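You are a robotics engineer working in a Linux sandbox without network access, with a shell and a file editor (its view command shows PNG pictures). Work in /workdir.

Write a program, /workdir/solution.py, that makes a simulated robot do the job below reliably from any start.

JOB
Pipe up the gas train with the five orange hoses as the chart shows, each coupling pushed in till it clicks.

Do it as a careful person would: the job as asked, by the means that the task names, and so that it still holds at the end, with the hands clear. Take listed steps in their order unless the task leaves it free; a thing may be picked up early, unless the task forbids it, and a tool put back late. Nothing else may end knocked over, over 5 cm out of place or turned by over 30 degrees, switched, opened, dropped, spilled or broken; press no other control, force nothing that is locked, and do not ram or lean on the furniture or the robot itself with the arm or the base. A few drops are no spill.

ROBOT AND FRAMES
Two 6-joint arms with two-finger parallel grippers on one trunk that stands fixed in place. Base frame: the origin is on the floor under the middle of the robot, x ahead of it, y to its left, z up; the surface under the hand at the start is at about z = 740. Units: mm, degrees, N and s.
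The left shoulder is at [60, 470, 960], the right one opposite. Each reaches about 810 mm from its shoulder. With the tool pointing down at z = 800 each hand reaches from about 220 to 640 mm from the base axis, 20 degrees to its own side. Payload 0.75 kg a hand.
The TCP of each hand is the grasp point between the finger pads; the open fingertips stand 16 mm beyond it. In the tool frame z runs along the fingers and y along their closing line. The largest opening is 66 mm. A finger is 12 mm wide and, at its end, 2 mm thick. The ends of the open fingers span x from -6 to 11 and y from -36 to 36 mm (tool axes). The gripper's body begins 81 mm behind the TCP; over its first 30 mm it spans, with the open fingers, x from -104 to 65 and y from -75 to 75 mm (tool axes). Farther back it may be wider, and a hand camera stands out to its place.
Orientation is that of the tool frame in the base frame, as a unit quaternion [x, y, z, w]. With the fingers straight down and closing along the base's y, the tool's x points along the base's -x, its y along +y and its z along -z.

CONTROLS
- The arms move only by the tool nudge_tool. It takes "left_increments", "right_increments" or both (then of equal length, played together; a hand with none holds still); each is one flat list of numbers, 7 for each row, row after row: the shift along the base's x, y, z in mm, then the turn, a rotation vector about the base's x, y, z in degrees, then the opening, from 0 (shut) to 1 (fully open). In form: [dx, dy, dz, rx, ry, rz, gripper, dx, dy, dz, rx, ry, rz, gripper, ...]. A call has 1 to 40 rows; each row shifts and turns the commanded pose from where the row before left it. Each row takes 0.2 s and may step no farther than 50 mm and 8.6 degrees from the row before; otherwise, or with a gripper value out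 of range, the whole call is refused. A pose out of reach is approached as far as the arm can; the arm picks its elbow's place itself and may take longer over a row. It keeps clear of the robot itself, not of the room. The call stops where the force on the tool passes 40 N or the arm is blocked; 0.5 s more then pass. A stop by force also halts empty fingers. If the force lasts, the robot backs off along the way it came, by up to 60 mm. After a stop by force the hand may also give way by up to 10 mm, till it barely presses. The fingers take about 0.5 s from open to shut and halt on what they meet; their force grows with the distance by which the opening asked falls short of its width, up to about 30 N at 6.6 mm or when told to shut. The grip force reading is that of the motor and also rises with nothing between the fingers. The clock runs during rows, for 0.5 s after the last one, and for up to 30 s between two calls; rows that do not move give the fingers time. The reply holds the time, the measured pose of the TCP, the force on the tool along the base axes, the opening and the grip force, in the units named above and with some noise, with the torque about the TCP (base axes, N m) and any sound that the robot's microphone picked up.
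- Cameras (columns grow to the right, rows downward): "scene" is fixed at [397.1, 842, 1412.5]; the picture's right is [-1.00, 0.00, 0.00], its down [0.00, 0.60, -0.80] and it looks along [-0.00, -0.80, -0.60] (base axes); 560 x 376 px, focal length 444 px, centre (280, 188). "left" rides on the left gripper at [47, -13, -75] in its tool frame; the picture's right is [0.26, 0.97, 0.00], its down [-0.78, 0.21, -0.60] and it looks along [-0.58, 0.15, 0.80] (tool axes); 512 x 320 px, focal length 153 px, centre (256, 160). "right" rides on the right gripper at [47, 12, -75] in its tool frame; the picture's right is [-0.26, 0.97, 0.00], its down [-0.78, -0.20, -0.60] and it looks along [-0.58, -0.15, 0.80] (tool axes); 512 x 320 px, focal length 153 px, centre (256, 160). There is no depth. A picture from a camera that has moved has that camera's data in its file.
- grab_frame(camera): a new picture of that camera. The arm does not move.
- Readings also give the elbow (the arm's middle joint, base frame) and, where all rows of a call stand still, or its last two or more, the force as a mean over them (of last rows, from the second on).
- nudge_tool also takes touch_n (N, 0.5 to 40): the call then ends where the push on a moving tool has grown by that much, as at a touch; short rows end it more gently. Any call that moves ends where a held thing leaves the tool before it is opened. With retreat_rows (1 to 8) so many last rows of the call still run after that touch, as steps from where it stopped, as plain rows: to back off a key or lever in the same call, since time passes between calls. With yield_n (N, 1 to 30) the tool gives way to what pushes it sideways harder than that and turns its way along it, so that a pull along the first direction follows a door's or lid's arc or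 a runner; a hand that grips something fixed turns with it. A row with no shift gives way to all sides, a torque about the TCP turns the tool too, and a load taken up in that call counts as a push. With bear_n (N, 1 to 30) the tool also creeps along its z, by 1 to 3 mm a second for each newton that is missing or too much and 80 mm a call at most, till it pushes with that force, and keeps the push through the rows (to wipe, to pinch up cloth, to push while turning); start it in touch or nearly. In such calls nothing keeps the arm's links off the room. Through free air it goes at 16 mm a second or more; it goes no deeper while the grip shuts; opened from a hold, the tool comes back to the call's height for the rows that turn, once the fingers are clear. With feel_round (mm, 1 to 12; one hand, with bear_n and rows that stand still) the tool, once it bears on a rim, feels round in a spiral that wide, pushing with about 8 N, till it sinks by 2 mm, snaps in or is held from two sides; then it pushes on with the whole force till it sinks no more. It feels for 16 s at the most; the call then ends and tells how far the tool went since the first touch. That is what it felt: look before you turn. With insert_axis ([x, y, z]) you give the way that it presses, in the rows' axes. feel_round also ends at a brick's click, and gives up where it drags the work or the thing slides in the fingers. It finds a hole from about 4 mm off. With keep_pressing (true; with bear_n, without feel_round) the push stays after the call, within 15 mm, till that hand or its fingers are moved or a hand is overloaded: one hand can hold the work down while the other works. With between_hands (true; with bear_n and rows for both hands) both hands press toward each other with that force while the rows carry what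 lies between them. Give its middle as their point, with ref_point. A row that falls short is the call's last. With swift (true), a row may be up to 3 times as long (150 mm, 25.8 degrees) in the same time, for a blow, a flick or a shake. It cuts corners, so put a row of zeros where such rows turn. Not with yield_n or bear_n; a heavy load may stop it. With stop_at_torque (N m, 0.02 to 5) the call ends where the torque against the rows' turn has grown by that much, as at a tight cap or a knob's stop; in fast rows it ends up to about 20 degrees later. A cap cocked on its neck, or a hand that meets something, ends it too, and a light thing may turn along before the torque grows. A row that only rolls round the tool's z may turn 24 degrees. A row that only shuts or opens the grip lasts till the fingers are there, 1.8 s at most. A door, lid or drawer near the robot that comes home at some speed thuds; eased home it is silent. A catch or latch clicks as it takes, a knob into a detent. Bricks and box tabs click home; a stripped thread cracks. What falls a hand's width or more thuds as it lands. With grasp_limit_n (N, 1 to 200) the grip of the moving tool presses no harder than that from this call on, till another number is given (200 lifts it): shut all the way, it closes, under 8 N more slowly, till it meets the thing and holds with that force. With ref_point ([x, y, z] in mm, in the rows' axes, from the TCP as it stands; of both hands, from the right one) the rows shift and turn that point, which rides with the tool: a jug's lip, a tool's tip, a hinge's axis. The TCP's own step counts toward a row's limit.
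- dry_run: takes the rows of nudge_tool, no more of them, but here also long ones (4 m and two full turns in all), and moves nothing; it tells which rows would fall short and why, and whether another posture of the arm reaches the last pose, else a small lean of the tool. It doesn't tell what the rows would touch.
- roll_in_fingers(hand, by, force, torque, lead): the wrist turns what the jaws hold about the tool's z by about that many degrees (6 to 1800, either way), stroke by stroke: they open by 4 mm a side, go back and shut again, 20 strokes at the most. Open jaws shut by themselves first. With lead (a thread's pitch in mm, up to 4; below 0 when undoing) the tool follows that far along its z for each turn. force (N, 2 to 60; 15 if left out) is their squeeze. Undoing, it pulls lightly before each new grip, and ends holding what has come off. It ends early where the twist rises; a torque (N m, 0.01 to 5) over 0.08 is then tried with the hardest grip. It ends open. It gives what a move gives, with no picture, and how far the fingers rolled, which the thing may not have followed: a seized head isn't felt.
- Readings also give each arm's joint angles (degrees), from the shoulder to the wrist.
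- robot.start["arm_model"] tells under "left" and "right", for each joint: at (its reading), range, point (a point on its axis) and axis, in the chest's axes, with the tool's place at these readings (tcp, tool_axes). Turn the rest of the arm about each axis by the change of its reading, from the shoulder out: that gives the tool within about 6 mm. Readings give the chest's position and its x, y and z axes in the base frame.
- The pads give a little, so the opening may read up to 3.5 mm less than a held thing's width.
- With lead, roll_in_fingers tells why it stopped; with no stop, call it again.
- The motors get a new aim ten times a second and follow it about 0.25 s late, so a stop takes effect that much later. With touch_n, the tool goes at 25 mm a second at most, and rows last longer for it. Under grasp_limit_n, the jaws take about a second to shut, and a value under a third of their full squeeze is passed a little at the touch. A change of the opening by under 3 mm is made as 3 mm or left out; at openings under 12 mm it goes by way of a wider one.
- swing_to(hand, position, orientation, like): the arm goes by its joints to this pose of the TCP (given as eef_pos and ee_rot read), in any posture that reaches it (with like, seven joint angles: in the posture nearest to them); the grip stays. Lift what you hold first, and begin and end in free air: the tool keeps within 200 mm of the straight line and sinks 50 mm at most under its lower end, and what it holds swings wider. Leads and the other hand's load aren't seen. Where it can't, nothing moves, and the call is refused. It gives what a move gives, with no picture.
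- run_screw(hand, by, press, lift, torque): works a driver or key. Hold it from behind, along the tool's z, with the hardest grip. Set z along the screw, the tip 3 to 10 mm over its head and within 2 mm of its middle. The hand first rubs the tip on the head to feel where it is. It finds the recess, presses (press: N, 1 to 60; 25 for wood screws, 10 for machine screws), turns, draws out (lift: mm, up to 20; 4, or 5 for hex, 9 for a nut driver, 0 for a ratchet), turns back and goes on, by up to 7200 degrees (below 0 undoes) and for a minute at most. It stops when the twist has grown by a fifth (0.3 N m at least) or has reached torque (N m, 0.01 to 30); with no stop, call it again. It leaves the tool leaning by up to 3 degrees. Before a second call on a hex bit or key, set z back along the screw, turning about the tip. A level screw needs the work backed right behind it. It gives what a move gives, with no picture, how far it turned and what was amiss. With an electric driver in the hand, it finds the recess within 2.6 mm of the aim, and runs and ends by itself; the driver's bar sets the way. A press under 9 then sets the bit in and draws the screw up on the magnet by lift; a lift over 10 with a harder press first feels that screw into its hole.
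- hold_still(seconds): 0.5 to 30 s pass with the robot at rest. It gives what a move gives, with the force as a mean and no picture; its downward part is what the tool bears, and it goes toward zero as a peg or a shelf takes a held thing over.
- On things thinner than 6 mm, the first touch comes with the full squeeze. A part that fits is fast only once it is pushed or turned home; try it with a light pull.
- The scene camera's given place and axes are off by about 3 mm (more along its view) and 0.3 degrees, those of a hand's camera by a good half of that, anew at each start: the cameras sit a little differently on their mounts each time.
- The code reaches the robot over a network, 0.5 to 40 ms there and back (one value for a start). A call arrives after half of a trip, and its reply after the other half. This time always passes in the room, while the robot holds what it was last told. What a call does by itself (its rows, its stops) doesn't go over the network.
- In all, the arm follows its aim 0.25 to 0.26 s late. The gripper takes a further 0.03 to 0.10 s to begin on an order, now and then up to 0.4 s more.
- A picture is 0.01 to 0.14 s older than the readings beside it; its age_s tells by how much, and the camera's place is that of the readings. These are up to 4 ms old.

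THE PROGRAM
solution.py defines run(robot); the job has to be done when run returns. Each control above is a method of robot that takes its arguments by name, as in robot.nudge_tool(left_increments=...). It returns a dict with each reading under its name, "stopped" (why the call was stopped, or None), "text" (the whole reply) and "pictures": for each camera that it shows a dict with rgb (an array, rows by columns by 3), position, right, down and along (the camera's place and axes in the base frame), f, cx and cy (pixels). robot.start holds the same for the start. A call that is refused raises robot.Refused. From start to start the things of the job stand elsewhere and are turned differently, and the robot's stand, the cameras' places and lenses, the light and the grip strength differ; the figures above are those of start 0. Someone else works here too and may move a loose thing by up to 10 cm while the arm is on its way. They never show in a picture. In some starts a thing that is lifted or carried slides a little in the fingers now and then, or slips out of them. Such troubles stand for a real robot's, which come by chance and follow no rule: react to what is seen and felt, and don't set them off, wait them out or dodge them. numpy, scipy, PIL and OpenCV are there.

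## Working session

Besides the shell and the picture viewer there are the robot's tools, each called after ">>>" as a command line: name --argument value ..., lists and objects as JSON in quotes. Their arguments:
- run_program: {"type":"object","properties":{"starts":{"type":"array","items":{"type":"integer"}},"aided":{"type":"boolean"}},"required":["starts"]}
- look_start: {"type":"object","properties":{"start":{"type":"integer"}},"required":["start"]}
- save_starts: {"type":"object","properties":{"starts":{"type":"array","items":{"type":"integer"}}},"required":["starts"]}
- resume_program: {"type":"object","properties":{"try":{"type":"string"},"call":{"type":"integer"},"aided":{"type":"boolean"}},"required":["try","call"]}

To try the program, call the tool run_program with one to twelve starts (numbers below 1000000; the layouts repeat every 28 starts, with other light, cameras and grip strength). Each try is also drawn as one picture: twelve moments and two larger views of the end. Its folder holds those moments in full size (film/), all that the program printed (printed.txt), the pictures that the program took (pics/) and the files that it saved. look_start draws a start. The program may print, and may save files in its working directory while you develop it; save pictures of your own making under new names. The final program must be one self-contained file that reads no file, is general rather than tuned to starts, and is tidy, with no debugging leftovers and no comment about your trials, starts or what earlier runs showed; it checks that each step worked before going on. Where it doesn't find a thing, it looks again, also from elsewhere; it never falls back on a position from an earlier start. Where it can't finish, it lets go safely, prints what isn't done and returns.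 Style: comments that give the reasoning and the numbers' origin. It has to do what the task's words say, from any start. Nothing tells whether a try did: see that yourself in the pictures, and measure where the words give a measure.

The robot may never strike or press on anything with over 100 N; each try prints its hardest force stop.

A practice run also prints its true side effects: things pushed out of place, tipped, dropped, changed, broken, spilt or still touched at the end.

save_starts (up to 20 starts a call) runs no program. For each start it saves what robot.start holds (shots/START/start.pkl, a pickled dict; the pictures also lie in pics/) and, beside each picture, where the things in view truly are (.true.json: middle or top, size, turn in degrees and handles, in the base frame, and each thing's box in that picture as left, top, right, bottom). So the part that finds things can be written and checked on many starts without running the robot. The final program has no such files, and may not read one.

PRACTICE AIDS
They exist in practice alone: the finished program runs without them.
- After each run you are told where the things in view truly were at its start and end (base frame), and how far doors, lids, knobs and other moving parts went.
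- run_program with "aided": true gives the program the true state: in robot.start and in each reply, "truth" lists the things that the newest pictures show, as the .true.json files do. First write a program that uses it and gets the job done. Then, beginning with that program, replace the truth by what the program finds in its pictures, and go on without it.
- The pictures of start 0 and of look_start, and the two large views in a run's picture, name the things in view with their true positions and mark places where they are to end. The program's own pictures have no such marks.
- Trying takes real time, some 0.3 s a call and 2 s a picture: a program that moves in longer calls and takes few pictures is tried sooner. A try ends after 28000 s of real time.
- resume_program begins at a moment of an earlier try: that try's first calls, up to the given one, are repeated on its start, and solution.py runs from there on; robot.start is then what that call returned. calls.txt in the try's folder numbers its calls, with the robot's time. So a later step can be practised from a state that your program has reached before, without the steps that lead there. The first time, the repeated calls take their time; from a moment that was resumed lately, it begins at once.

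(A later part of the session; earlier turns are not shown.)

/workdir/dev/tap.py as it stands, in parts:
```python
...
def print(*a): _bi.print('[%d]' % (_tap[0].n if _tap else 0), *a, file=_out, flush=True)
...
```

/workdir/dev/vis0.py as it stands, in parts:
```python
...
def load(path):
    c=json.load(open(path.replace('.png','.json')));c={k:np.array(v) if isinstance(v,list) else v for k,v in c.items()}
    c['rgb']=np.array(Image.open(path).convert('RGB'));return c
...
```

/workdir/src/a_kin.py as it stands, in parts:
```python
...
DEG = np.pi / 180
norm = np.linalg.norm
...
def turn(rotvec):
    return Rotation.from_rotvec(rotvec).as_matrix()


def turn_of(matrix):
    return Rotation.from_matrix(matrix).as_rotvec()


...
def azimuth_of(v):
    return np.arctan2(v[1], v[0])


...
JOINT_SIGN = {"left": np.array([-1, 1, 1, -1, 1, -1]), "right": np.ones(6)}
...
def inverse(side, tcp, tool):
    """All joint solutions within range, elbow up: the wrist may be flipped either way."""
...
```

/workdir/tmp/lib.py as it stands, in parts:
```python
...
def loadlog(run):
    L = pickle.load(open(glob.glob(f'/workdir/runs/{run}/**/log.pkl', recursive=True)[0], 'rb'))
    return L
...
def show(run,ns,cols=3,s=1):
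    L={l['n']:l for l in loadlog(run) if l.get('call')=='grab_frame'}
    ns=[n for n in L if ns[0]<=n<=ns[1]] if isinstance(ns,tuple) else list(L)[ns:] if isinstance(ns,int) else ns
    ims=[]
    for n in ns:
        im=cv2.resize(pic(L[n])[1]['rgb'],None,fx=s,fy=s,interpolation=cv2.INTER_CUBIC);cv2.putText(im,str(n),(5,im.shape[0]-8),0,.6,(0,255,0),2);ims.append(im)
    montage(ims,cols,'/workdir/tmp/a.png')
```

```bash
cd /workdir && cat > tmp/calls.py <<'EOF'
exec(open('/workdir/tmp/lib.py').read())
run,a,b=sys.argv[1],int(sys.argv[2]),int(sys.argv[3])
np.set_printoptions(precision=1)
for l in loadlog(run):
    if 'call' in l and a<=l['n']<=b and l['call']!='grab_frame':
        r=l['r'];side=l['kw'].get('hand') or ('left' if 'left_increments' in l['kw'] else 'right')
        q=np.array(r[side+'_joint angles'])[[0,1,3,4,5,6]]*JOINT_SIGN[side]
        R=Rotation.from_quat(r[side+'_ee_rot']).as_matrix()
        extra=[x for x in r['text'].splitlines() if not x.startswith((side,'time','chest','left','right'))]
        print(l['n'],l['call'][:5],side[0],len(l['kw'].get(side+'_increments',[]))//7,'q',q,'p',np.array(r[side+'_eef_pos']),'pitch %.1f az %.1f roll %.1f'%(np.degrees(np.arccos(-R[2,2])),np.degrees(azimuth_of(R[:,2])),np.degrees(R[2,1])),'w',r[side+'_grip_width'],r[side+'_finger_force'],'F',r.get(side+'_mean force',r[side+'_ft_force']),'T',r[side+'_torque'],' '.join(extra)[:230])
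EOF
python tmp/calls.py 015_start0 474 490; python tmp/calls.py 015_start0 277 293;  python tmp/calls.py 015_start0 328 338; python tmp/calls.py 015_start0 376 378
```

```text
474 nudge r 4 q [ 39.1  41.7  92.9 -21.6  63.2 -40.4] p [ 416.3 -265.2  752.5] pitch 24.7 az -89.4 roll 0.7 w 14.5 29.8 F [2.42, 3.52, 4.99] T [-0.11, 0.09, -0.06] stops so far: 2, the hardest at 61 N
475 nudge r 5 q [ 39.1  33.1  92.7 -20.3  71.2 -44.1] p [ 416.6 -265.4  821.7] pitch 24.6 az -89.1 roll 0.7 w 14.5 30.5 F [-1.3, -0.1, -3.5] T [0.02, -0.11, 0.02] stops so far: 2, the hardest at 61 N
477 nudge r 19 q [ 48.   17.3 112.1  22.5   1.7 -53.1] p [412.3 -75.5 907.9] pitch 49.1 az 48.9 roll -21.7 w 14.5 29.8 F [5.0, 4.3, -2.6] T [-0.11, 0.05, 0.01] stops so far: 2, the hardest at 61 N
478 nudge r 15 q [ 48.2  17.2 112.1  20.8   1.5 -51.4] p [410.9 -73.9 908.2] pitch 49.3 az 49.1 roll -21.7 w 14.5 30.3 F [3.3, 3.5, -2.9] T [-0.02, 0.03, 0.01] stops so far: 2, the hardest at 61 N
480 nudge r 21 q [ 48.3  17.2 112.1  21.    1.5 -51.8] p [410.8 -73.9 908.3] pitch 49.2 az 48.9 roll -21.8 w 14.5 29.5 F [2.8, 3.5, -1.9] T [-0.03, -0.02, -0.02] stops so far: 2, the hardest at 61 N
482 nudge r 31 q [ 48.7  17.1 112.7 -70.8   0.   38.1] p [409.4 -72.4 909.8] pitch 50.3 az 48.8 roll -23.8 w 14.5 29.9 F [-1.7, -1.9, 1.1] T [-0.1, -0.06, -0.06] stops so far: 2, the hardest at 61 N
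483 nudge r 37 q [ 48.5  16.  114.6 -86.2  -8.8  51.1] p [381.1 -60.9 910.6] pitch 50.6 az 59.9 roll -20.7 w 14.5 30.2 F [-3.3, -4.0, 1.5] T [0.0, -0.02, 0.03] stops so far: 2, the hardest at 61 N
484 nudge r 31 q [ 48.   15.8 114.7 -88.8  -8.9  55. ] p [383.8 -65.1 910.3] pitch 50.3 az 59.5 roll -19.5 w 14.5 29.9 F [-4.2, -3.8, 1.1] T [-0.03, -0.08, -0.02] stops so far: 2, the hardest at 61 N
485 nudge r 31 q [  53.7   16.   114.2 -131.8   -3.3  100.2] p [358.5 -48.8 904. ] pitch 47.7 az 57.0 roll -20.9 w 14.5 29.9 F [-3.0, -2.9, 1.0] T [-0.07, -0.01, 0.06] stops so far: 2, the hardest at 61 N
486 nudge r 37 q [  54.2   16.   114.1 -141.5   -3.2  110. ] p [356.  -47.  903.8] pitch 47.5 az 57.0 roll -20.9 w 14.5 30.1 F [-3.5, -3.1, 0.3] T [-0.02, -0.06, -0.02] stops so far: 2, the hardest at 61 N
488 nudge r 39 q [  56.6   16.6  112.4 -175.5   -6.7  144.4] p [342.7 -38.5 898.7] pitch 44.5 az 57.4 roll -20.3 w 14.5 30.2 F [-3.0, -4.5, 0.2] T [0.05, -0.07, -0.01] stops so far: 2, the hardest at 61 N
489 nudge r 40 q [  57.3   17.3  111.4 -175.7   -8.7  144.8] p [336.5 -35.3 893.5] pitch 42.5 az 58.3 roll -19.5 w 14.5 30.1 F [-2.5, -5.6, -0.5] T [0.04, -0.06, 0.01] stops so far: 2, the hardest at 61 N
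490 nudge r 4 q [  52.4   17.7  111.5 -138.2   -9.6  105.3] p [358.  -46.8 894.8] pitch 44.1 az 61.6 roll -17.8 w 14.5 30.0 F [-2.6, -3.7, 0.4] T [-0.02, -0.09, 0.02] stops so far: 2, the hardest at 61 N
277 nudge l 3 q [-39.6  28.3 104.1 -80.9 -34.1  59.1] p [554.6 204.5 894.8] pitch 60.4 az 0.0 roll 2.0 w 12.8 30.2 F [3.06, -0.99, 6.5] T [-0.1, -0.15, -0.04] 
278 nudge l 3 q [-39.6  28.4 104.1 -81.  -34.1  59.3] p [554.1 204.7 894.1] pitch 60.4 az 0.1 roll 2.1 w 12.8 30.0 F [4.22, -1.69, 9.55] T [-0.1, -0.1, -0.01] 
279 nudge l 3 q [-39.6  28.6 104.1 -80.9 -34.1  59.4] p [554.1 204.3 892.8] pitch 60.3 az -0.0 roll 2.2 w 12.8 30.2 F [5.24, -1.69, 10.5] T [-0.06, -0.2, 0.0] 
280 nudge l 3 q [-39.6  28.6 104.1 -81.1 -34.   59.7] p [554.  204.3 892.3] pitch 60.2 az 0.0 roll 2.3 w 12.8 29.9 F [4.05, -0.41, 12.93] T [0.0, -0.1, 0.02] 
281 nudge l 3 q [-39.6  28.6 104.  -81.4 -34.1  59.8] p [554.1 204.5 892.2] pitch 60.2 az -0.0 roll 2.2 w 12.8 29.3 F [4.07, -0.92, 16.48] T [-0.07, 0.0, -0.09] 
282 nudge l 3 q [-39.6  28.6 103.9 -81.8 -34.1  60. ] p [554.1 204.8 892.1] pitch 60.0 az 0.3 roll 2.2 w 12.8 30.1 F [4.57, -0.24, 18.4] T [-0.09, -0.12, -0.13] 
283 nudge l 3 q [-39.6  28.6 103.8 -82.4 -34.1  60.5] p [554.2 205.1 891.9] pitch 59.8 az 0.4 roll 2.2 w 12.8 30.5 F [4.81, -0.19, 21.18] T [0.0, -0.28, 0.05] 
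284 nudge l 3 q [-39.6  28.6 103.8 -82.7 -34.   60.6] p [554.  205.3 891.5] pitch 59.6 az 0.4 roll 2.0 w 12.8 29.7 F [6.72, -1.16, 23.61] T [0.03, -0.22, -0.16] 
285 nudge l 3 q [-39.5  28.7 103.8 -83.7 -33.6  60.7] p [553.2 205.4 889. ] pitch 58.9 az 0.5 roll 1.4 w 12.8 29.8 F [6.46, -1.57, 24.43] T [0.07, -0.33, -0.04] 
286 nudge l 3 q [-39.5  28.7 103.7 -84.5 -33.3  60.9] p [552.2 205.6 887.3] pitch 58.3 az 0.4 roll 0.9 w 12.8 29.9 F [7.74, -0.61, 27.61] T [-0.04, -0.44, -0.02] 
287 nudge l 3 q [-39.4  28.7 103.7 -84.8 -33.1  60.3] p [552.2 205.9 886.6] pitch 58.2 az 0.5 roll 0.2 w 12.8 29.7 F [6.99, -1.23, 30.67] T [0.11, -0.4, -0.05] 
288 nudge l 3 q [-39.3  28.7 103.7 -85.9 -32.6  60.5] p [551.2 206.  884.1] pitch 57.2 az 0.3 roll -0.5 w 12.8 30.0 F [8.58, -1.89, 31.98] T [0.04, -0.4, 0.04] 
289 nudge l 3 q [-39.3  28.8 103.7 -86.8 -32.4  61. ] p [550.6 206.4 882.2] pitch 56.8 az 0.4 roll -0.5 w 13.0 29.8 F [8.24, -0.62, 37.55] T [0.32, -0.53, 0.01] 
290 nudge l 4 q [-39.4  28.8 103.5 -87.2 -32.3  61.7] p [550.3 205.3 882. ] pitch 56.7 az 0.4 roll -0.3 w 12.8 29.8 F [-1.0, 0.8, -0.2] T [0.07, -0.04, 0.05] 
291 nudge l 4 q [-39.4  28.8 103.5 -87.  -32.6  61.7] p [550.5 205.8 883.1] pitch 56.9 az 0.6 roll -0.1 w 23.8 0.1 F [-0.09, 0.77, -0.64] T [-0.06, 0.04, -0.01] 
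292 nudge l 4 q [-43.   24.3 109.7 -87.3 -35.4  59.5] p [515.1 202.9 891.1] pitch 56.9 az 0.6 roll 0.3 w 23.8 0.1 F [5.1, -2.7, -2.9] T [0.03, 0.03, -0.12] 
293 nudge l 4 q [-49.9  16.7 119.  -90.1 -40.   56.6] p [454.4 201.7 905.8] pitch 56.8 az 0.3 roll -0.1 w 23.8 0.1 F [4.3, -4.4, -2.7] T [0.02, 0.05, -0.17] 
328 nudge l 3 q [-36.3  27.8 103.7 -36.2 -10.6  34.2] p [543.7 141.6 891.2] pitch 57.3 az -28.9 roll 2.0 w 14.5 30.1 F [2.26, -0.51, 7.41] T [-0.12, -0.21, -0.01] 
329 nudge l 3 q [-36.4  27.9 103.5 -39.1 -10.5  36.6] p [543.6 141.6 890.4] pitch 57.0 az -28.5 roll 2.0 w 14.5 29.7 F [0.66, 0.22, 11.07] T [-0.14, -0.32, 0.01] 
330 nudge l 3 q [-36.4  27.9 103.5 -39.2 -10.5  36.8] p [543.5 141.7 889.9] pitch 57.0 az -28.5 roll 2.0 w 14.5 30.3 F [0.7, 0.78, 13.04] T [-0.08, -0.24, -0.04] 
331 nudge l 3 q [-36.5  28.  103.4 -40.3 -10.5  37.8] p [543.4 141.7 889.7] pitch 57.0 az -28.3 roll 2.0 w 14.5 29.6 F [-0.47, 1.63, 16.1] T [-0.01, -0.32, 0.04] 
332 nudge l 3 q [-36.5  28.  103.4 -41.7 -10.5  39.1] p [543.4 141.9 889.1] pitch 56.7 az -28.2 roll 2.0 w 14.5 29.8 F [0.74, 0.93, 18.41] T [-0.16, -0.44, 0.11] 
333 nudge l 3 q [-36.6  28.  103.2 -43.6 -10.3  40.8] p [543.4 141.9 888.8] pitch 56.5 az -28.0 roll 2.0 w 14.5 30.2 F [1.0, 0.48, 21.18] T [-0.06, -0.43, 0.11] 
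334 nudge l 3 q [-36.6  28.1 103.2 -43.5 -10.3  40.6] p [543.5 141.7 888.3] pitch 56.6 az -28.2 roll 1.8 w 14.5 30.0 F [3.03, 0.74, 23.07] T [-0.04, -0.19, -0.04] 
335 nudge l 3 q [-36.7  28.1 103.2 -45.6 -10.3  42.3] p [543.3 142.1 887.6] pitch 56.3 az -27.8 roll 1.7 w 14.5 30.3 F [5.28, -1.22, 23.97] T [-0.14, -0.47, 0.03] 
336 nudge l 3 q [-36.8  28.6 104.4 -47.2  -9.2  43.1] p [533.9 144.8 871.9] pitch 53.6 az -28.4 roll 1.0 w 0.0 20.2 F [-0.81, 3.17, 25.17] T [0.06, 0.09, 0.0] heard: snap stops so far: 1, the hardest at 61 N stopped in row 3 (left hand): the force on the tool passed its limit at 61 N (the readings are from after the stop); the commanded pose is now the measured one
337 nudge l 2 q [-36.9  28.5 104.4 -48.9  -9.4  45.4] p [533.7 144.6 872.3] pitch 53.7 az -28.1 roll 1.6 w 0.0 20.9 F [-2.5, 0.2, -2.7] T [0.0, -0.03, 0.06] stops so far: 1, the hardest at 61 N
338 nudge l 4 q [-36.9  28.4 104.3 -48.1  -9.9  44.6] p [535.1 144.6 874.7] pitch 54.3 az -27.8 roll 1.8 w 24.0 0.0 F [-0.24, -1.14, -2.01] T [0.03, 0.04, -0.08] stops so far: 1, the hardest at 61 N
376 nudge r 11 q [ 10.8 -31.2 119.1   9.4  69.6 -22.9] p [ 321.2 -389.1 1076.5] pitch 24.3 az 32.6 roll 0.2 w 66.0 0.1 F [3.7, 1.7, 2.5] T [0.03, -0.08, -0.08] stops so far: 1, the hardest at 61 N
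377 nudge l 24 q [ -56.1   43.6   92.1   57.7   25.9 -103.1] p [429.2  53.2 760.6] pitch 36.3 az -17.4 roll -9.0 w 29.5 0.1 F [0.0, -0.3, 0.5] T [-0.06, 0.04, 0.01] stops so far: 2, the hardest at 61 N stopped in row 22 (left hand): the force on the tool passed its limit at 51 N (the readings are from after the stop); the commanded pose is now the measured one
378 nudge l 4 q [ -56.1   43.6   92.    57.1   25.8 -102.3] p [428.5  52.5 760.5] pitch 36.1 az -17.8 roll -9.0 w 28.6 0.1 F [0.32, -0.21, 0.83] T [-0.06, -0.01, 0.02] stops so far: 2, the hardest at 61 N
```

```bash
cd /workdir && python - <<'EOF'
exec(open('/workdir/tmp/lib.py').read())
L=loadlog('015_start0');print([l['n'] for l in L if l.get('call')=='grab_frame'])
show('015_start0',[246,259,294,352,365,341,457,476,479],3,1)
EOF
```

```text
[2, 4, 5, 8, 10, 12, 15, 17, 19, 21, 23, 26, 28, 31, 33, 37, 40, 43, 45, 50, 52, 70, 72, 75, 77, 78, 80, 82, 84, 88, 90, 92, 94, 125, 127, 129, 132, 134, 136, 138, 140, 144, 147, 149, 155, 232, 234, 237, 239, 240, 242, 244, 246, 249, 251, 253, 259, 294, 296, 298, 301, 303, 306, 308, 310, 313, 316, 318, 320, 341, 343, 345, 348, 349, 352, 356, 358, 361, 362, 365, 369, 371, 374, 375, 381, 383, 386, 387, 390, 392, 396, 399, 401, 403, 409, 457, 459, 461, 464, 466, 468, 470, 473, 476, 479, 481, 487, 495, 506, 512, 518, 531, 533, 536, 538, 542, 546, 549, 552, 554, 558, 562, 564, 567, 569, 573]
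```

View /workdir/tmp/a.png

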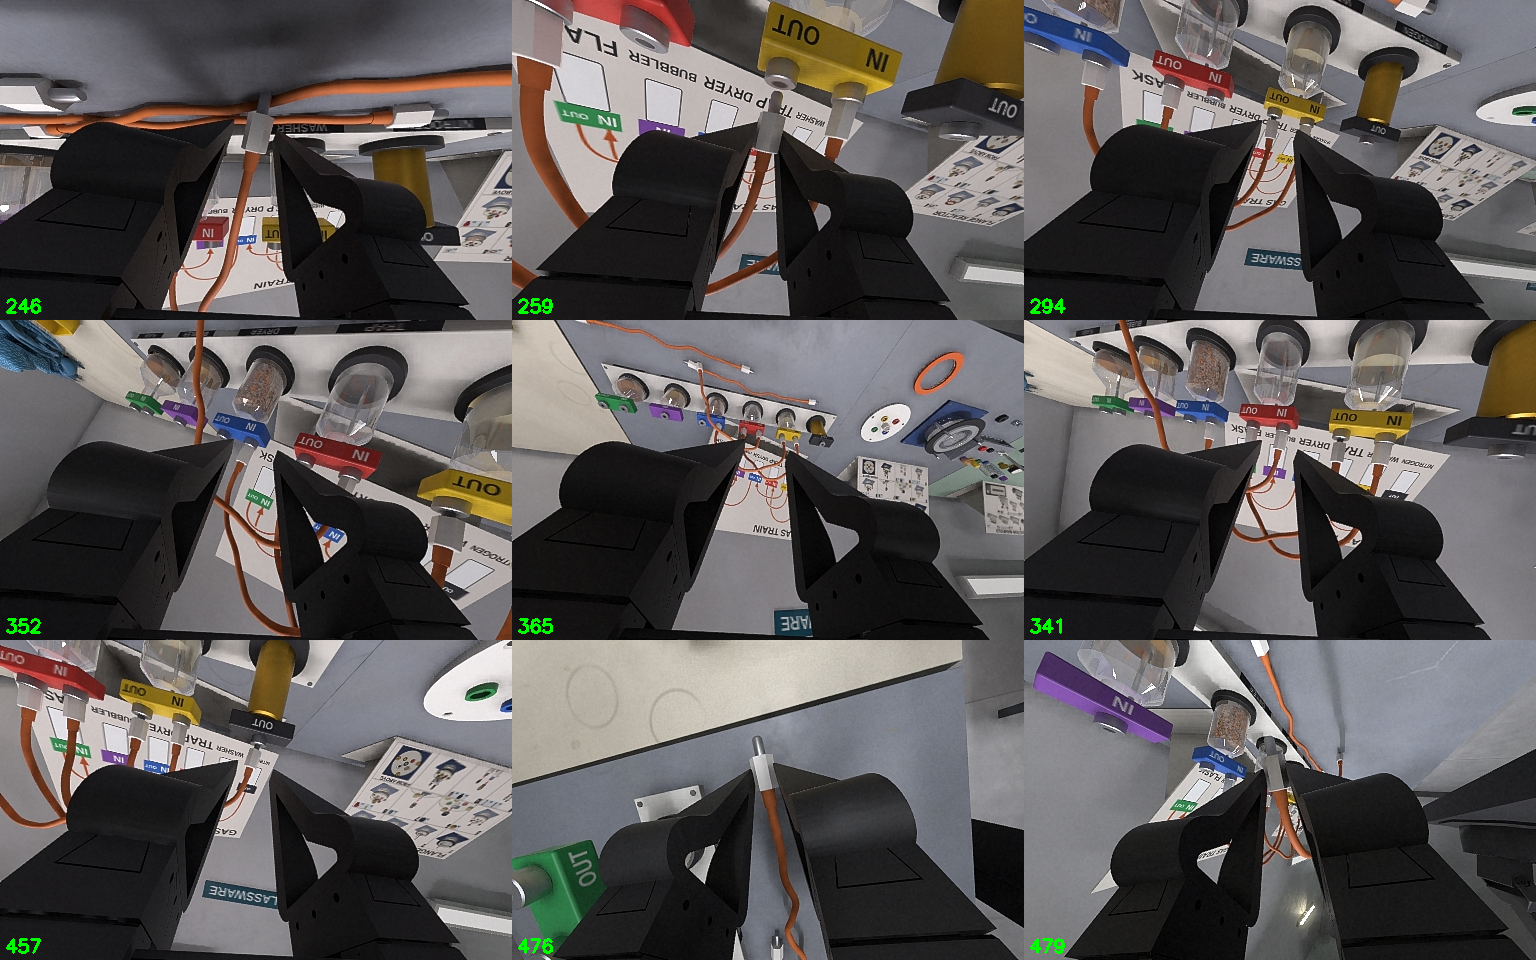

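```bash
cd /workdir && cat > tmp/cmd.py <<'EOF'
exec(open('/workdir/tmp/lib.py').read())
np.set_printoptions(precision=1)
def track(run):
    """integrate the commanded pose; yield per call"""
    cmd={};out=[]
    for l in loadlog(run):
        if 'call' not in l or l['call']=='grab_frame': continue
        r=l['r'];side=l['kw'].get('hand') or ('left' if 'left_increments' in l['kw'] else 'right')
        q=np.array(r[side+'_joint angles'])[[0,1,3,4,5,6]]*JOINT_SIGN[side]*DEG
        p=np.array(r[side+'_eef_pos']);R=Rotation.from_quat(r[side+'_ee_rot']).as_matrix();poses=[]
        if l['call']=='swing_to': cmd[side]=(np.array(l['kw']['position']),Rotation.from_quat(l['kw']['orientation']).as_matrix())
        elif l['call']=='nudge_tool':
            P,M=cmd[side]
            for row in np.reshape(l['kw'][side+'_increments'],(-1,7)):
                P=P+row[:3];M=turn(row[3:6]*DEG)@M;poses.append((P,M))
            cmd[side]=(P,M)
        out.append(dict(n=l['n'],side=side,q=q,p=p,R=R,poses=poses,cmd=cmd[side],text=r['text'],time=r['time'],err=(norm(cmd[side][0]-p),norm(turn_of(cmd[side][1]@R.T))/DEG)))
        if 'now the measured' in r['text']: cmd[side]=(p,R)
    return out
if __name__=='__main__':
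  for run in sys.argv[1:]:
    T=track(run);last={};shown=0
    for t in T:
        if t['err'][0]>35 and shown<3 and last.get(t['side'],{'err':(0,)})['err'][0]<35:
            shown+=1
            print(run,t['n'],t['side'],'err',np.array(t['err']),'q',t['q']/DEG,'from',last[t['side']]['q']/DEG,'dt %.1f'%(t['time']-tl),len(t['poses']))
            print([x for x in t['text'].splitlines() if not x.startswith(('left','right','chest'))])
            q=last[t['side']]['q']
            for P,M in t['poses']:
                S=inverse(t['side'],P,M);print('    ',P,[s/DEG for s in S])
        last[t['side']]=t;tl=t['time']
EOF
python tmp/cmd.py 015_start0 015_start1 015_start2 015_start3 | cut -c1-200
```

```text
015_start0 41 right err [37.1  3.8] q [ 63.   37.1  72.  -60.7  22.8  42.8] from [ 53.6  39.5  79.6  -7.8  81.9 -23.5] dt 4.3 18
['time: 52.8']
     [ 356.  -123.3  843.2] [array([ 54.3,  37.2,  78.2, -11.2,  78.4, -19.1]), array([ 54.3,  37.2,  78.2, 168.8, -78.4, 160.9])]
     [ 371.  -112.1  846.2] [array([ 54.9,  37.1,  77.7, -14.7,  74.5, -14.8]), array([ 54.9,  37.1,  77.7, 165.3, -74.5, 165.2])]
     [385.6 -99.6 851.1] [array([ 55.5,  36.9,  77.2, -18.2,  70.6, -10.4]), array([ 55.5,  36.9,  77.2, 161.8, -70.6, 169.6])]
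     [399.5 -85.7 857.9] [array([ 56.2,  36.7,  76.6, -21.8,  66.6,  -6. ])]
     [412.2 -70.5 866.5] [array([ 56.8,  36.5,  76.1, -25.5,  62.5,  -1.4])]
     [423.5 -54.  877. ] [array([ 57.5,  36.4,  75.6, -29.2,  58.4,   3.2])]
     [433.  -36.4 889.2] [array([ 58.2,  36.2,  75. , -33. ,  54.2,   7.9])]
     [440.2 -18.5 902.5] [array([ 58.8,  36. ,  74.5, -36.7,  50.1,  12.6]), array([  58.8,   36. ,   74.5,  143.3,  -50.1, -167.4])]
     [444.9  -0.3 916.5] [array([ 59.5,  35.8,  73.9, -40.3,  46. ,  17.1]), array([  59.5,   35.8,   73.9,  139.7,  -46. , -162.9])]
     [447.3  17.9 931.1] [array([ 60.1,  35.7,  73.4, -43.9,  42. ,  21.6]), array([  60.1,   35.7,   73.4,  136.1,  -42. , -158.4])]
     [447.4  36.  946.1] [array([ 60.8,  35.5,  72.9, -47.4,  38.1,  26. ]), array([  60.8,   35.5,   72.9,  132.6,  -38.1, -154. ])]
     [445.1  53.8 961.2] [array([ 61.4,  35.3,  72.4, -51. ,  34.2,  30.4]), array([  61.4,   35.3,   72.4,  129. ,  -34.2, -149.6])]
     [440.5  71.3 976.2] [array([ 62. ,  35.2,  71.9, -54.4,  30.3,  34.8]), array([  62. ,   35.2,   71.9,  125.6,  -30.3, -145.2])]
     [433.8  88.2 991. ] [array([ 62.6,  35. ,  71.3, -57.9,  26.4,  39.2]), array([  62.6,   35. ,   71.3,  122.1,  -26.4, -140.8])]
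     [ 424.9  104.5 1005.4] [array([ 63.2,  34.9,  70.8, -61.3,  22.5,  43.5]), array([  63.2,   34.9,   70.8,  118.7,  -22.5, -136.5])]
     [ 424.9  104.5 1005.4] [array([ 63.2,  34.9,  70.8, -61.3,  22.5,  43.5]), array([  63.2,   34.9,   70.8,  118.7,  -22.5, -136.5])]
     [ 424.9  104.5 1005.4] [array([ 63.2,  34.9,  70.8, -61.3,  22.5,  43.5]), array([  63.2,   34.9,   70.8,  118.7,  -22.5, -136.5])]
     [ 424.9  104.5 1005.4] [array([ 63.2,  34.9,  70.8, -61.3,  22.5,  43.5]), array([  63.2,   34.9,   70.8,  118.7,  -22.5, -136.5])]
015_start0 47 right err [36.5  3.2] q [ 47.8  52.   57.   18.    7.4 -18. ] from [ 47.8  52.   56.8  14.7   7.4 -15.7] dt 1.3 4
['time: 59.7']
     [548.8  84.  932.2] [array([ 48.1,  50.7,  56.7,  16.2,   7. , -16.3]), array([  48.1,   50.7,   56.7, -163.8,   -7. ,  163.7])]
     [548.8  84.3 940.5] [array([ 48.1,  50.1,  56.7,  16.4,   7. , -16.3]), array([  48.1,   50.1,   56.7, -163.6,   -7. ,  163.7])]
     [548.9  84.5 948.7] [array([ 48.1,  49.4,  56.7,  16.6,   6.9, -16.3]), array([  48.1,   49.4,   56.7, -163.4,   -6.9,  163.7])]
     [548.9  84.5 948.7] [array([ 48.1,  49.4,  56.7,  16.6,   6.9, -16.3]), array([  48.1,   49.4,   56.7, -163.4,   -6.9,  163.7])]
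015_start0 51 right err [36.2  3.4] q [ 48.   52.   56.8  13.1   7.2 -12.4] from [ 47.8  52.   57.   15.3   7.  -15.1] dt 1.3 3
['time: 63.2']
     [548.4  86.8 941.5] [array([ 48.3,  50.3,  56.3,  15.7,   6.6, -14.9]), array([  48.3,   50.3,   56.3, -164.3,   -6.6,  165.1])]
     [546.7  86.8 950.3] [array([ 48.4,  49.4,  56.8,  14.7,   6.5, -13.7]), array([  48.4,   49.4,   56.8, -165.3,   -6.5,  166.3])]
     [546.7  86.8 950.3] [array([ 48.4,  49.4,  56.8,  14.7,   6.5, -13.7]), array([  48.4,   49.4,   56.8, -165.3,   -6.5,  166.3])]
015_start1 62 left err [43.2  5.8] q [-31.   27.  108.9  26.4 -22.7 -25.3] from [-31.   26.9 109.   26.8 -22.7 -25.5] dt 1.1 3
['time: 75.8']
     [522.3 151.4 860.4] [array([ -31.2,   29.3,  110.7, -152.5,   20.8,  154.2]), array([-31.2,  29.3, 110.7,  27.5, -20.8, -25.8])]
     [522.3 151.4 860.4] [array([ -31.2,   29.3,  110.7, -152.5,   20.8,  154.2]), array([-31.2,  29.3, 110.7,  27.5, -20.8, -25.8])]
     [522.3 151.4 860.4] [array([ -31.2,   29.3,  110.7, -152.5,   20.8,  154.2]), array([-31.2,  29.3, 110.7,  27.5, -20.8, -25.8])]
015_start1 110 left err [35.9  4.8] q [-25.4  19.5 121.8 -64.4 -36.2  33.9] from [-25.4  19.4 121.8 -63.7 -36.8  33.8] dt 1.1 3
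['time: 128.3', 'heard: snap']
     [529.6 363.9 861.9] [array([ -25.2,   21.8,  123.5,  114.5,   34.8, -146.5]), array([-25.2,  21.8, 123.5, -65.5, -34.8,  33.5])]
     [529.6 363.9 861.9] [array([ -25.2,   21.8,  123.5,  114.5,   34.8, -146.5]), array([-25.2,  21.8, 123.5, -65.5, -34.8,  33.5])]
     [529.6 363.9 861.9] [array([ -25.2,   21.8,  123.5,  114.5,   34.8, -146.5]), array([-25.2,  21.8, 123.5, -65.5, -34.8,  33.5])]
015_start1 149 left err [36.2  3.6] q [-47.1  42.3  85.6 -17.4 -25.5   9.2] from [-47.   42.3  85.7 -16.7 -25.6   8.6] dt 1.4 4
['time: 177.7']
     [541.9  -8.7 930. ] [array([-46.9,  41.1,  85.1, -16.8, -25.8,   8.8])]
     [541.1 -11.2 938.6] [array([-47.1,  40.6,  84.8, -16.8, -25.8,   8.8])]
     [540.3 -13.7 947.2] [array([-47.3,  40. ,  84.6, -16.8, -25.8,   8.8])]
     [540.3 -13.7 947.2] [array([-47.3,  40. ,  84.6, -16.8, -25.8,   8.8])]
015_start2 113 left err [36.   4.3] q [ -51.    43.6   75.4   70.5   51.4 -105.4] from [ -51.    43.6   75.4   70.6   51.6 -105.2] dt 1.1 3
['time: 138.4']
     [538.  105.2 851. ] [array([ -51.2,   45.5,   76.7,   67.4,   51.4, -105. ]), array([ -51.2,   45.5,   76.7, -112.6,  -51.4,   75. ])]
     [538.  105.2 851. ] [array([ -51.2,   45.5,   76.7,   67.4,   51.4, -105. ]), array([ -51.2,   45.5,   76.7, -112.6,  -51.4,   75. ])]
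     [538.  105.2 851. ] [array([ -51.2,   45.5,   76.7,   67.4,   51.4, -105. ]), array([ -51.2,   45.5,   76.7, -112.6,  -51.4,   75. ])]
015_start2 146 right err [38.2  3.8] q [ 46.6  44.8  76.9  33.1 -10.8 -29.1] from [ 46.7  44.9  77.3  33.  -11.6 -28.8] dt 1.8 6
['time: 178.2']
     [551.3  21.7 911.6] [array([  46.9,   43.8,   76.9, -146.6,   11.9,  150.7]), array([ 46.9,  43.8,  76.9,  33.4, -11.9, -29.3])]
     [552.8  21.4 917.3] [array([  46.8,   43.4,   76.7, -146.8,   11.9,  150.9]), array([ 46.8,  43.4,  76.7,  33.2, -11.9, -29.1])]
     [554.3  21.1 923. ] [array([  46.6,   43.1,   76.6, -147. ,   11.8,  151.1]), array([ 46.6,  43.1,  76.6,  33. , -11.8, -28.9])]
     [555.7  20.7 928.7] [array([  46.5,   42.7,   76.4, -147.2,   11.7,  151.3]), array([ 46.5,  42.7,  76.4,  32.8, -11.7, -28.7])]
     [557.2  20.3 934.5] [array([  46.4,   42.3,   76.2, -147.4,   11.6,  151.4]), array([ 46.4,  42.3,  76.2,  32.6, -11.6, -28.6])]
     [557.2  20.3 934.5] [array([  46.4,   42.3,   76.2, -147.4,   11.6,  151.4]), array([ 46.4,  42.3,  76.2,  32.6, -11.6, -28.6])]
015_start2 160 right err [37.1  3.7] q [ 46.4  44.5  77.6  33.1 -11.2 -29. ] from [ 46.7  45.   77.7  33.1 -12.7 -29.1] dt 2.6 10
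['time: 200.1']
     [551.7  13.1 889.4] [array([  46.4,   45. ,   78.1, -147.1,   12.2,  151.5]), array([ 46.4,  45. ,  78.1,  32.9, -12.2, -28.5])]
     [552.7  13.5 894.9] [array([  46.4,   44.6,   77.9, -147.2,   12.1,  151.5]), array([ 46.4,  44.6,  77.9,  32.8, -12.1, -28.5])]
     [553.6  13.9 900.3] [array([  46.3,   44.2,   77.8, -147.2,   12.1,  151.5]), array([ 46.3,  44.2,  77.8,  32.8, -12.1, -28.5])]
     [554.6  14.3 905.8] [array([  46.3,   43.9,   77.6, -147.3,   12. ,  151.6]), array([ 46.3,  43.9,  77.6,  32.7, -12. , -28.4])]
     [555.5  14.7 911.3] [array([  46.2,   43.5,   77.5, -147.3,   12. ,  151.6]), array([ 46.2,  43.5,  77.5,  32.7, -12. , -28.4])]
     [556.3  15.  916.8] [array([  46.2,   43.1,   77.3, -147.4,   11.9,  151.6]), array([ 46.2,  43.1,  77.3,  32.6, -11.9, -28.4])]
     [557.2  15.3 922.3] [array([  46.1,   42.8,   77.2, -147.4,   11.9,  151.7]), array([ 46.1,  42.8,  77.2,  32.6, -11.9, -28.3])]
     [558.   15.6 927.8] [array([  46.1,   42.4,   77. , -147.5,   11.8,  151.7]), array([ 46.1,  42.4,  77. ,  32.5, -11.8, -28.3])]
     [558.8  15.8 933.3] [array([  46.1,   42. ,   76.9, -147.5,   11.8,  151.7]), array([ 46.1,  42. ,  76.9,  32.5, -11.8, -28.3])]
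     [558.8  15.8 933.3] [array([  46.1,   42. ,   76.9, -147.5,   11.8,  151.7]), array([ 46.1,  42. ,  76.9,  32.5, -11.8, -28.3])]
015_start3 61 left err [39.7  5.4] q [-44.3  30.1 105.2  -3.  -20.4   3. ] from [-44.4  30.  105.2  -4.1 -20.5   3.4] dt 1.2 3
['time: 77.4']
     [476.7  67.2 855.6] [array([-44.5,  32. , 106.9,  -3.9, -18.7,   3.4])]
     [476.7  67.2 855.6] [array([-44.5,  32. , 106.9,  -3.9, -18.7,   3.4])]
     [476.7  67.2 855.6] [array([-44.5,  32. , 106.9,  -3.9, -18.7,   3.4])]
```

```bash
cd /workdir && cat > tmp/cmd2.py <<'EOF'
exec(open('/workdir/tmp/cmd.py').read().split("if __name__")[0])
run=sys.argv[1];ns=[int(a) for a in sys.argv[2:]];last={}
for t in track(run):
    if t['n'] in ns:
        print(run,t['n'],t['side'],'err',np.array(t['err']),'q',t['q']/DEG,'p',t['p'],'from',last[t['side']]['q']/DEG,'dt %.1f'%(t['time']-tl),len(t['poses']),[x for x in t['text'].splitlines() if not x.startswith(('left','right','chest'))])
        q=last[t['side']]['q']
        for P,M in t['poses'][::2]:
            S=inverse(t['side'],P,M);q=min(S,key=lambda s:abs(s-q).sum()) if S else q;print('    ',P,q/DEG,len(S))
    last[t['side']]=t;tl=t['time']
EOF
python tmp/cmd2.py 015_start0 350 351 364 377 477 478 540 541| cut -c1-260; python - <<'EOF'
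import pickle
st=pickle.load(open('/workdir/shots/0/start.pkl','rb'));print(st['arm_model']['left'])
EOF
```

```text
015_start0 350 right err [3.5 1. ] q [ 11.1 -31.  119.2   8.9  69.2 -22.4] p [ 322.3 -389.1 1074.7] from [ 68.6  15.8  87.7 -26.6  49.5  53.7] dt 3.5 11 ['time: 443.9', 'stops so far: 1, the hardest at 61 N']
     [ 336.2  -39.1 1025.1] [ 64.4  10.7  90.1 -24.2  50.5  48.2] 2
     [ 370.7 -119.1 1043.7] [ 54.6   2.9  95.5 -18.   53.8  35.2] 2
     [ 385.1 -205.5 1059.3] [ 43.6  -5.8 101.5 -11.1  57.6  20.6] 2
     [ 374.9 -292.9 1071.1] [ 30.9 -15.9 108.5  -3.2  62.    3.8] 1
     [ 342.2 -363.7 1077.2] [ 17.5 -26.5 115.8   5.2  66.6 -14.1] 1
     [ 321.  -389.4 1077.9] [ 10.7 -31.9 119.5   9.5  69.  -23. ] 1
015_start0 351 left err [144.4  11.5] q [-43.1  23.9 103.6  -0.3   1.7 -15.8] p [475.2  81.3 901.2] from [-10.3 -30.1 117.9  -5.3  75.   20. ] dt 3.3 19 ['time: 447.2', 'stops so far: 1, the hardest at 61 N']
     [ 333.9  388.5 1071. ] [-12.5 -27.4 116.8  -6.2  70.1  18.3] 1
     [ 381.1  342.8 1055.3] [-17.6 -18.9 114.6  -8.1  58.7  15.5] 1
     [ 420.   291.5 1034.4] [-22.7 -10.4 112.3 -10.   47.3  12.7] 2
     [ 449.3  236.5 1008.1] [-27.9  -1.8 110.1 -12.   35.8   9.9] 1
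     [468.5 179.8 976.5] [-33.1   7.  107.8 -13.9  24.1   7. ] 1
     [476.5 123.8 939.4] [-38.5  15.9 105.5 -15.9  12.2   4. ] 1
     [473.   71.1 897.1] [-44.   25.1 103.2 -24.9  -0.1   8. ] 1
     [457.8  24.7 850.4] [-49.7  34.5 100.8 -20.1 -12.7  -2. ] 1
     [431.2 -12.3 800.5] [-55.5  44.3  98.3 -22.2 -25.7  -5.2] 1
     [431.2 -12.3 800.5] [-55.5  44.3  98.3 -22.2 -25.7  -5.2] 1
015_start0 364 left err [420.6  58.8] q [-59.7  33.9  15.3  22.1 125.5 -43. ] p [ 342.3  108.6 1181.3] from [-59.7  33.1  17.1  21.8 124.8 -43.4] dt 1.5 31 ['time: 467.2', 'stops so far: 1, the hardest at 61 N']
     [ 330.3  386.3 1084.8] [-14.5 -25.4 111.8  -3.9  76.8  16.6] 1
     [ 367.   343.6 1121.9] [-22.7 -14.1  94.6   0.5  84.7   5.9] 1
     [ 393.8  289.8 1148.2] [-31.   -2.6  77.2   5.1  92.8  -5. ] 1
     [ 405.9  228.9 1163. ] [-39.3   8.8  59.8   9.6 100.8 -15.8] 1
     [ 399.7  165.9 1166. ] [-47.7  20.3  42.3  14.2 108.9 -26.7] 1
     [ 374.1  106.9 1157.7] [-47.7  20.3  42.3  14.2 108.9 -26.7] 0
     [ 369.8   60.9 1121. ] [-47.7  20.3  42.3  14.2 108.9 -26.7] 0
     [ 393.3   34.1 1095.3] [-61.3  34.4  36.4  24.8  95.9 -39. ] 2
     [ 397.6   17.2 1070.5] [-62.   28.6  53.   25.8  78.5 -41.6] 2
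     [ 403.7   17.3 1041.6] [-60.5  23.   69.1  25.9  61.  -42.7] 2
     [399.7  11.5 998. ] [-59.2  20.8  81.9  24.2  44.  -43.8] 2
     [402.3   5.5 938.5] [-57.3  23.7  90.2  23.2  28.1 -44.7] 2
     [414.7   2.2 879.4] [-54.2  29.4  95.5  21.8  10.7 -45.6] 2
     [433.3   6.1 818.9] [-50.4  37.8  97.8  20.4  -6.7 -46.3] 2
     [445.1   6.4 786.4] [-47.3  45.   98.5  23.  -24.1 -47.8] 2
     [445.1   6.4 786.4] [-47.3  45.   98.5  23.  -24.1 -47.8] 2
015_start0 377 left err [91.7 27. ] q [ -56.1   43.6   92.1   57.7   25.9 -103.1] p [429.2  53.2 760.6] from [-15.5 -25.3 123.4   9.6  72.4   9.4] dt 5.1 24 ['time: 490.1', 'stops so far: 2, the hardest at 61 N', 'stopped in row 22 (left hand): the force on th
     [ 313.4  404.7 1051.4] [-13.6 -30.  121.5  -1.2  71.1  13.9] 1
     [ 317.9  385.4 1016.5] [-23.  -24.9 124.    7.1  67.6  -3.4] 1
     [312.8 338.7 992.8] [-34.2 -21.5 126.3  10.9  61.8 -20.7] 2
     [309.  294.6 971.6] [-44.1 -16.8 127.4  16.7  55.9 -38.1] 2
     [313.7 254.2 949. ] [-51.7 -10.2 127.1  25.4  49.6 -55.4] 2
     [335.2 206.4 930.8] [-56.3  -1.3 123.7  37.3  42.9 -72.7] 2
     [367.1 154.2 907.4] [-58.    9.5 118.   52.1  36.1 -89.9] 2
     [409.8 117.7 875.9] [ -56.    20.5  111.4   67.7   30.1 -106.4] 2
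     [429.4  73.1 838. ] [ -56.1   30.8  104.6   83.7   25.5 -123.4] 2
     [423.3  28.2 809.7] [ -58.5   38.1   99.4   97.5   23.6 -139.2] 2
     [419.4 -10.9 799.2] [ -60.5   43.5   94.6  112.7   24.4 -156.5] 2
     [423.1 -25.  808.1] [ -61.1   44.7   93.1  120.6   27.2 -159.3] 2
015_start0 477 right err [97.  32.6] q [ 48.   17.3 112.1  22.5   1.7 -53.1] p [412.3 -75.5 907.9] from [ 39.1  33.1  92.7 -20.3  71.2 -44.1] dt 3.2 19 ['time: 612.0', 'stops so far: 2, the hardest at 61 N']
     [ 411.7 -240.4  828.2] [ 40.   30.   94.8 -16.   65.5 -45.9] 2
     [ 401.4 -193.3  826.4] [ 41.5  27.4  97.9  -6.7  54.1 -49.5] 1
     [ 394.6 -147.5  836. ] [ 43.1  24.8 101.1   3.   42.1 -53.4] 1
     [ 393.1 -108.1  856.4] [ 44.8  22.  104.6  13.1  29.6 -57.4] 2
     [397.8 -80.7 885.3] [ 46.5  19.1 108.1  23.7  16.4 -61.6] 2
     [408.  -70.6 918.3] [ 48.3  16.1 111.9  34.7   2.8 -66. ] 2
     [420.5 -80.7 949.8] [ 50.2  13.  115.7  45.9 -11.1 -70.5] 2
     [ 430.5 -110.3  975.1] [ 52.1   9.9 119.5  57.1 -25.1 -75. ] 2
     [ 432.9 -131.1  984.6] [ 53.    8.4 121.4  62.6 -31.9 -77.2] 2
     [ 432.9 -131.1  984.6] [ 53.    8.4 121.4  62.6 -31.9 -77.2] 2
015_start0 478 right err [99.8 37.7] q [ 48.2  17.2 112.1  20.8   1.5 -51.4] p [410.9 -73.9 908.2] from [ 48.   17.3 112.1  22.5   1.7 -53.1] dt 0.8 15 ['time: 612.8', 'stops so far: 2, the hardest at 61 N']
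     [ 431.5 -109.3  979.8] [ 51.8   9.7 119.7  54.  -25.4 -71.5] 2
     [423.9 -81.8 959. ] [ 49.5  12.3 116.1  36.5 -12.1 -59.9] 2
     [420.3 -80.6 931. ] [ 47.2  14.6 112.9  19.6  -0.2 -47.9] 2
     [439.1 -92.8 940.2] [ 45.   14.3 113.2   8.9  -3.  -30.4] 1
     [ 454.8 -103.4  949.8] [ 42.8  13.9 113.5  -1.7  -5.7 -13. ] 1
     [ 467.3 -112.7  959. ] [ 40.6  13.5 113.8 -12.4  -8.5   4.5] 1
     [ 476.5 -120.8  967. ] [ 38.4  13.2 114.1 -23.  -11.2  22. ] 2
     [ 476.5 -120.8  967. ] [ 38.4  13.2 114.1 -23.  -11.2  22. ] 2
015_start0 540 right err [113.6  16.8] q [ 73.9  70.   42.2 113.8 -47.1 -83.2] p [377.9 149.7 786.4] from [ 73.9  70.   42.1 114.2 -48.1 -83.4] dt 0.8 40 ['time: 791.2', 'stops so far: 2, the hardest at 61 N']
     [ 336.9 -363.7 1066.4] [ 12.5 -27.3 119.   14.   65.4 -24.6] 2
     [ 363.5 -304.8 1041.1] [ 18.  -18.9 119.   22.7  55.5 -29.7] 2
     [ 382.3 -246.5 1008.6] [ 23.8 -10.  119.   31.8  45.  -35.1] 2
     [ 393.1 -193.2  965.7] [ 29.9  -0.6 119.   41.5  33.9 -40.8] 2
     [ 394.5 -150.9  910.9] [ 36.2   9.  119.   51.4  22.5 -46.6] 2
     [ 386.  -125.6  847.2] [ 42.4  18.5 119.   61.1  11.3 -52.3] 2
     [ 368.5 -120.   780.5] [ 48.4  27.6 119.   70.5   0.6 -57.8] 2
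     [ 344.4 -134.   717.2] [ 54.1  36.3 119.   79.5  -9.8 -63.1] 2
     [ 316.4 -165.9  662.6] [ 59.6  44.8 119.   88.2 -19.8 -68.3] 2
     [ 288.  -212.   621.7] [ 65.   53.  119.   96.6 -29.5 -73.2] 2
     [ 263.6 -262.9  598.8] [ 69.9  60.4 119.  104.3 -38.2 -77.7] 2
     [ 265.3 -250.6  589.4] [ 71.9  63.6 114.4 107.2 -41.7 -79.5] 2
     [ 286.4 -184.6  590.1] [ 71.8  63.5 105.8 106.6 -41.1 -79.2] 2
     [ 307.4 -119.5  601.6] [ 71.7  63.5  97.3 106.  -40.4 -78.9] 2
     [327.9 -56.9 623.3] [ 71.6  63.5  88.7 105.4 -39.8 -78.6] 2
     [347.2   1.7 655. ] [ 71.4  63.4  80.2 104.8 -39.2 -78.3] 2
     [365.   55.1 695.6] [ 71.3  63.4  71.8 104.2 -38.6 -78. ] 2
     [380.8 101.9 744.4] [ 71.2  63.4  63.3 103.6 -38.  -77.8] 2
     [394.1 141.1 800. ] [ 71.1  63.3  54.9 103.  -37.4 -77.5] 2
     [404.6 171.9 861.2] [ 71.   63.3  46.5 102.4 -36.8 -77.2] 2
015_start0 541 right err [236.   47.7] q [  65.8   61.5   60.8  164.7  -13.3 -173.8] p [352.1 151.2 749.6] from [ 73.9  70.   42.2 113.8 -47.1 -83.2] dt 2.6 20 ['time: 793.8', 'stops so far: 2, the hardest at 61 N']
     [411.6 198.6 904.8] [ 69.5  62.9  43.2  94.1 -28.4 -73.3] 2
     [407.4 220.4 924. ] [ 66.9  62.1  43.3  80.3 -14.4 -66.7] 2
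     [396.2 228.8 923.8] [ 64.2  61.4  43.3  65.9   0.3 -59.9] 2
     [387.2 219.2 904.6] [ 61.6  60.7  43.4  51.6  14.7 -53.1] 2
     [386.9 191.4 875.4] [ 59.1  60.   43.4  38.2  28.3 -46.8] 2
     [396.4 149.3 846.4] [ 56.9  59.4  43.4  25.8  40.9 -41. ] 2
     [412.9  97.7 824.3] [ 54.8  58.8  43.5  14.3  52.4 -35.6] 2
     [433.   40.8 812.6] [ 52.8  58.3  43.5   3.7  63.1 -30.6] 1
     [453.4 -17.5 812.2] [ 51.   57.8  43.5  -6.3  73.2 -26. ] 1
     [462.9 -46.3 816.1] [ 50.1  57.6  43.5 -11.1  78.  -23.7] 2
{'at': [40.52, 7.35, 0.0, 83.19, 0.04, 90.66, 40.3], 'range': [[-175.0, 175.0], [-104.0, 70.0], [0.0, 0.0], [2.0, 178.0], [-175.0, 175.0], [-105.0, 126.0], [-175.0, 175.0]], 'point': [[60.0, 470.0, -48.0], [60.0, 470.0, 0.0], [60.0, 470.0, 0.0], [134.1, 406.7, 289.9], [286.1, 276.7, 288.0], [362.1, 211.8, 287.1], [360.4, 213.1, 182.4]], 'axis': [[0.0, 0.0, -1.0], [0.6497, 0.7602, 0.0], [0.0, 0.0, 0.0], [0.6497, 0.7602, 0.0], [-0.7601, 0.6497, 0.0095], [0.6497, 0.7602, -0.0008], [0.0165, -0.0131, 0.9998]], 'slides': [False, False, False, False, False, False, False], 'tcp': [358.9, 214.4, 87.4], 'tool_axes': [[-0.9999, 0.003, 0.0157], [0.0032, 0.9999, 0.013], [-0.0157, 0.0131, -0.9998]]}
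```

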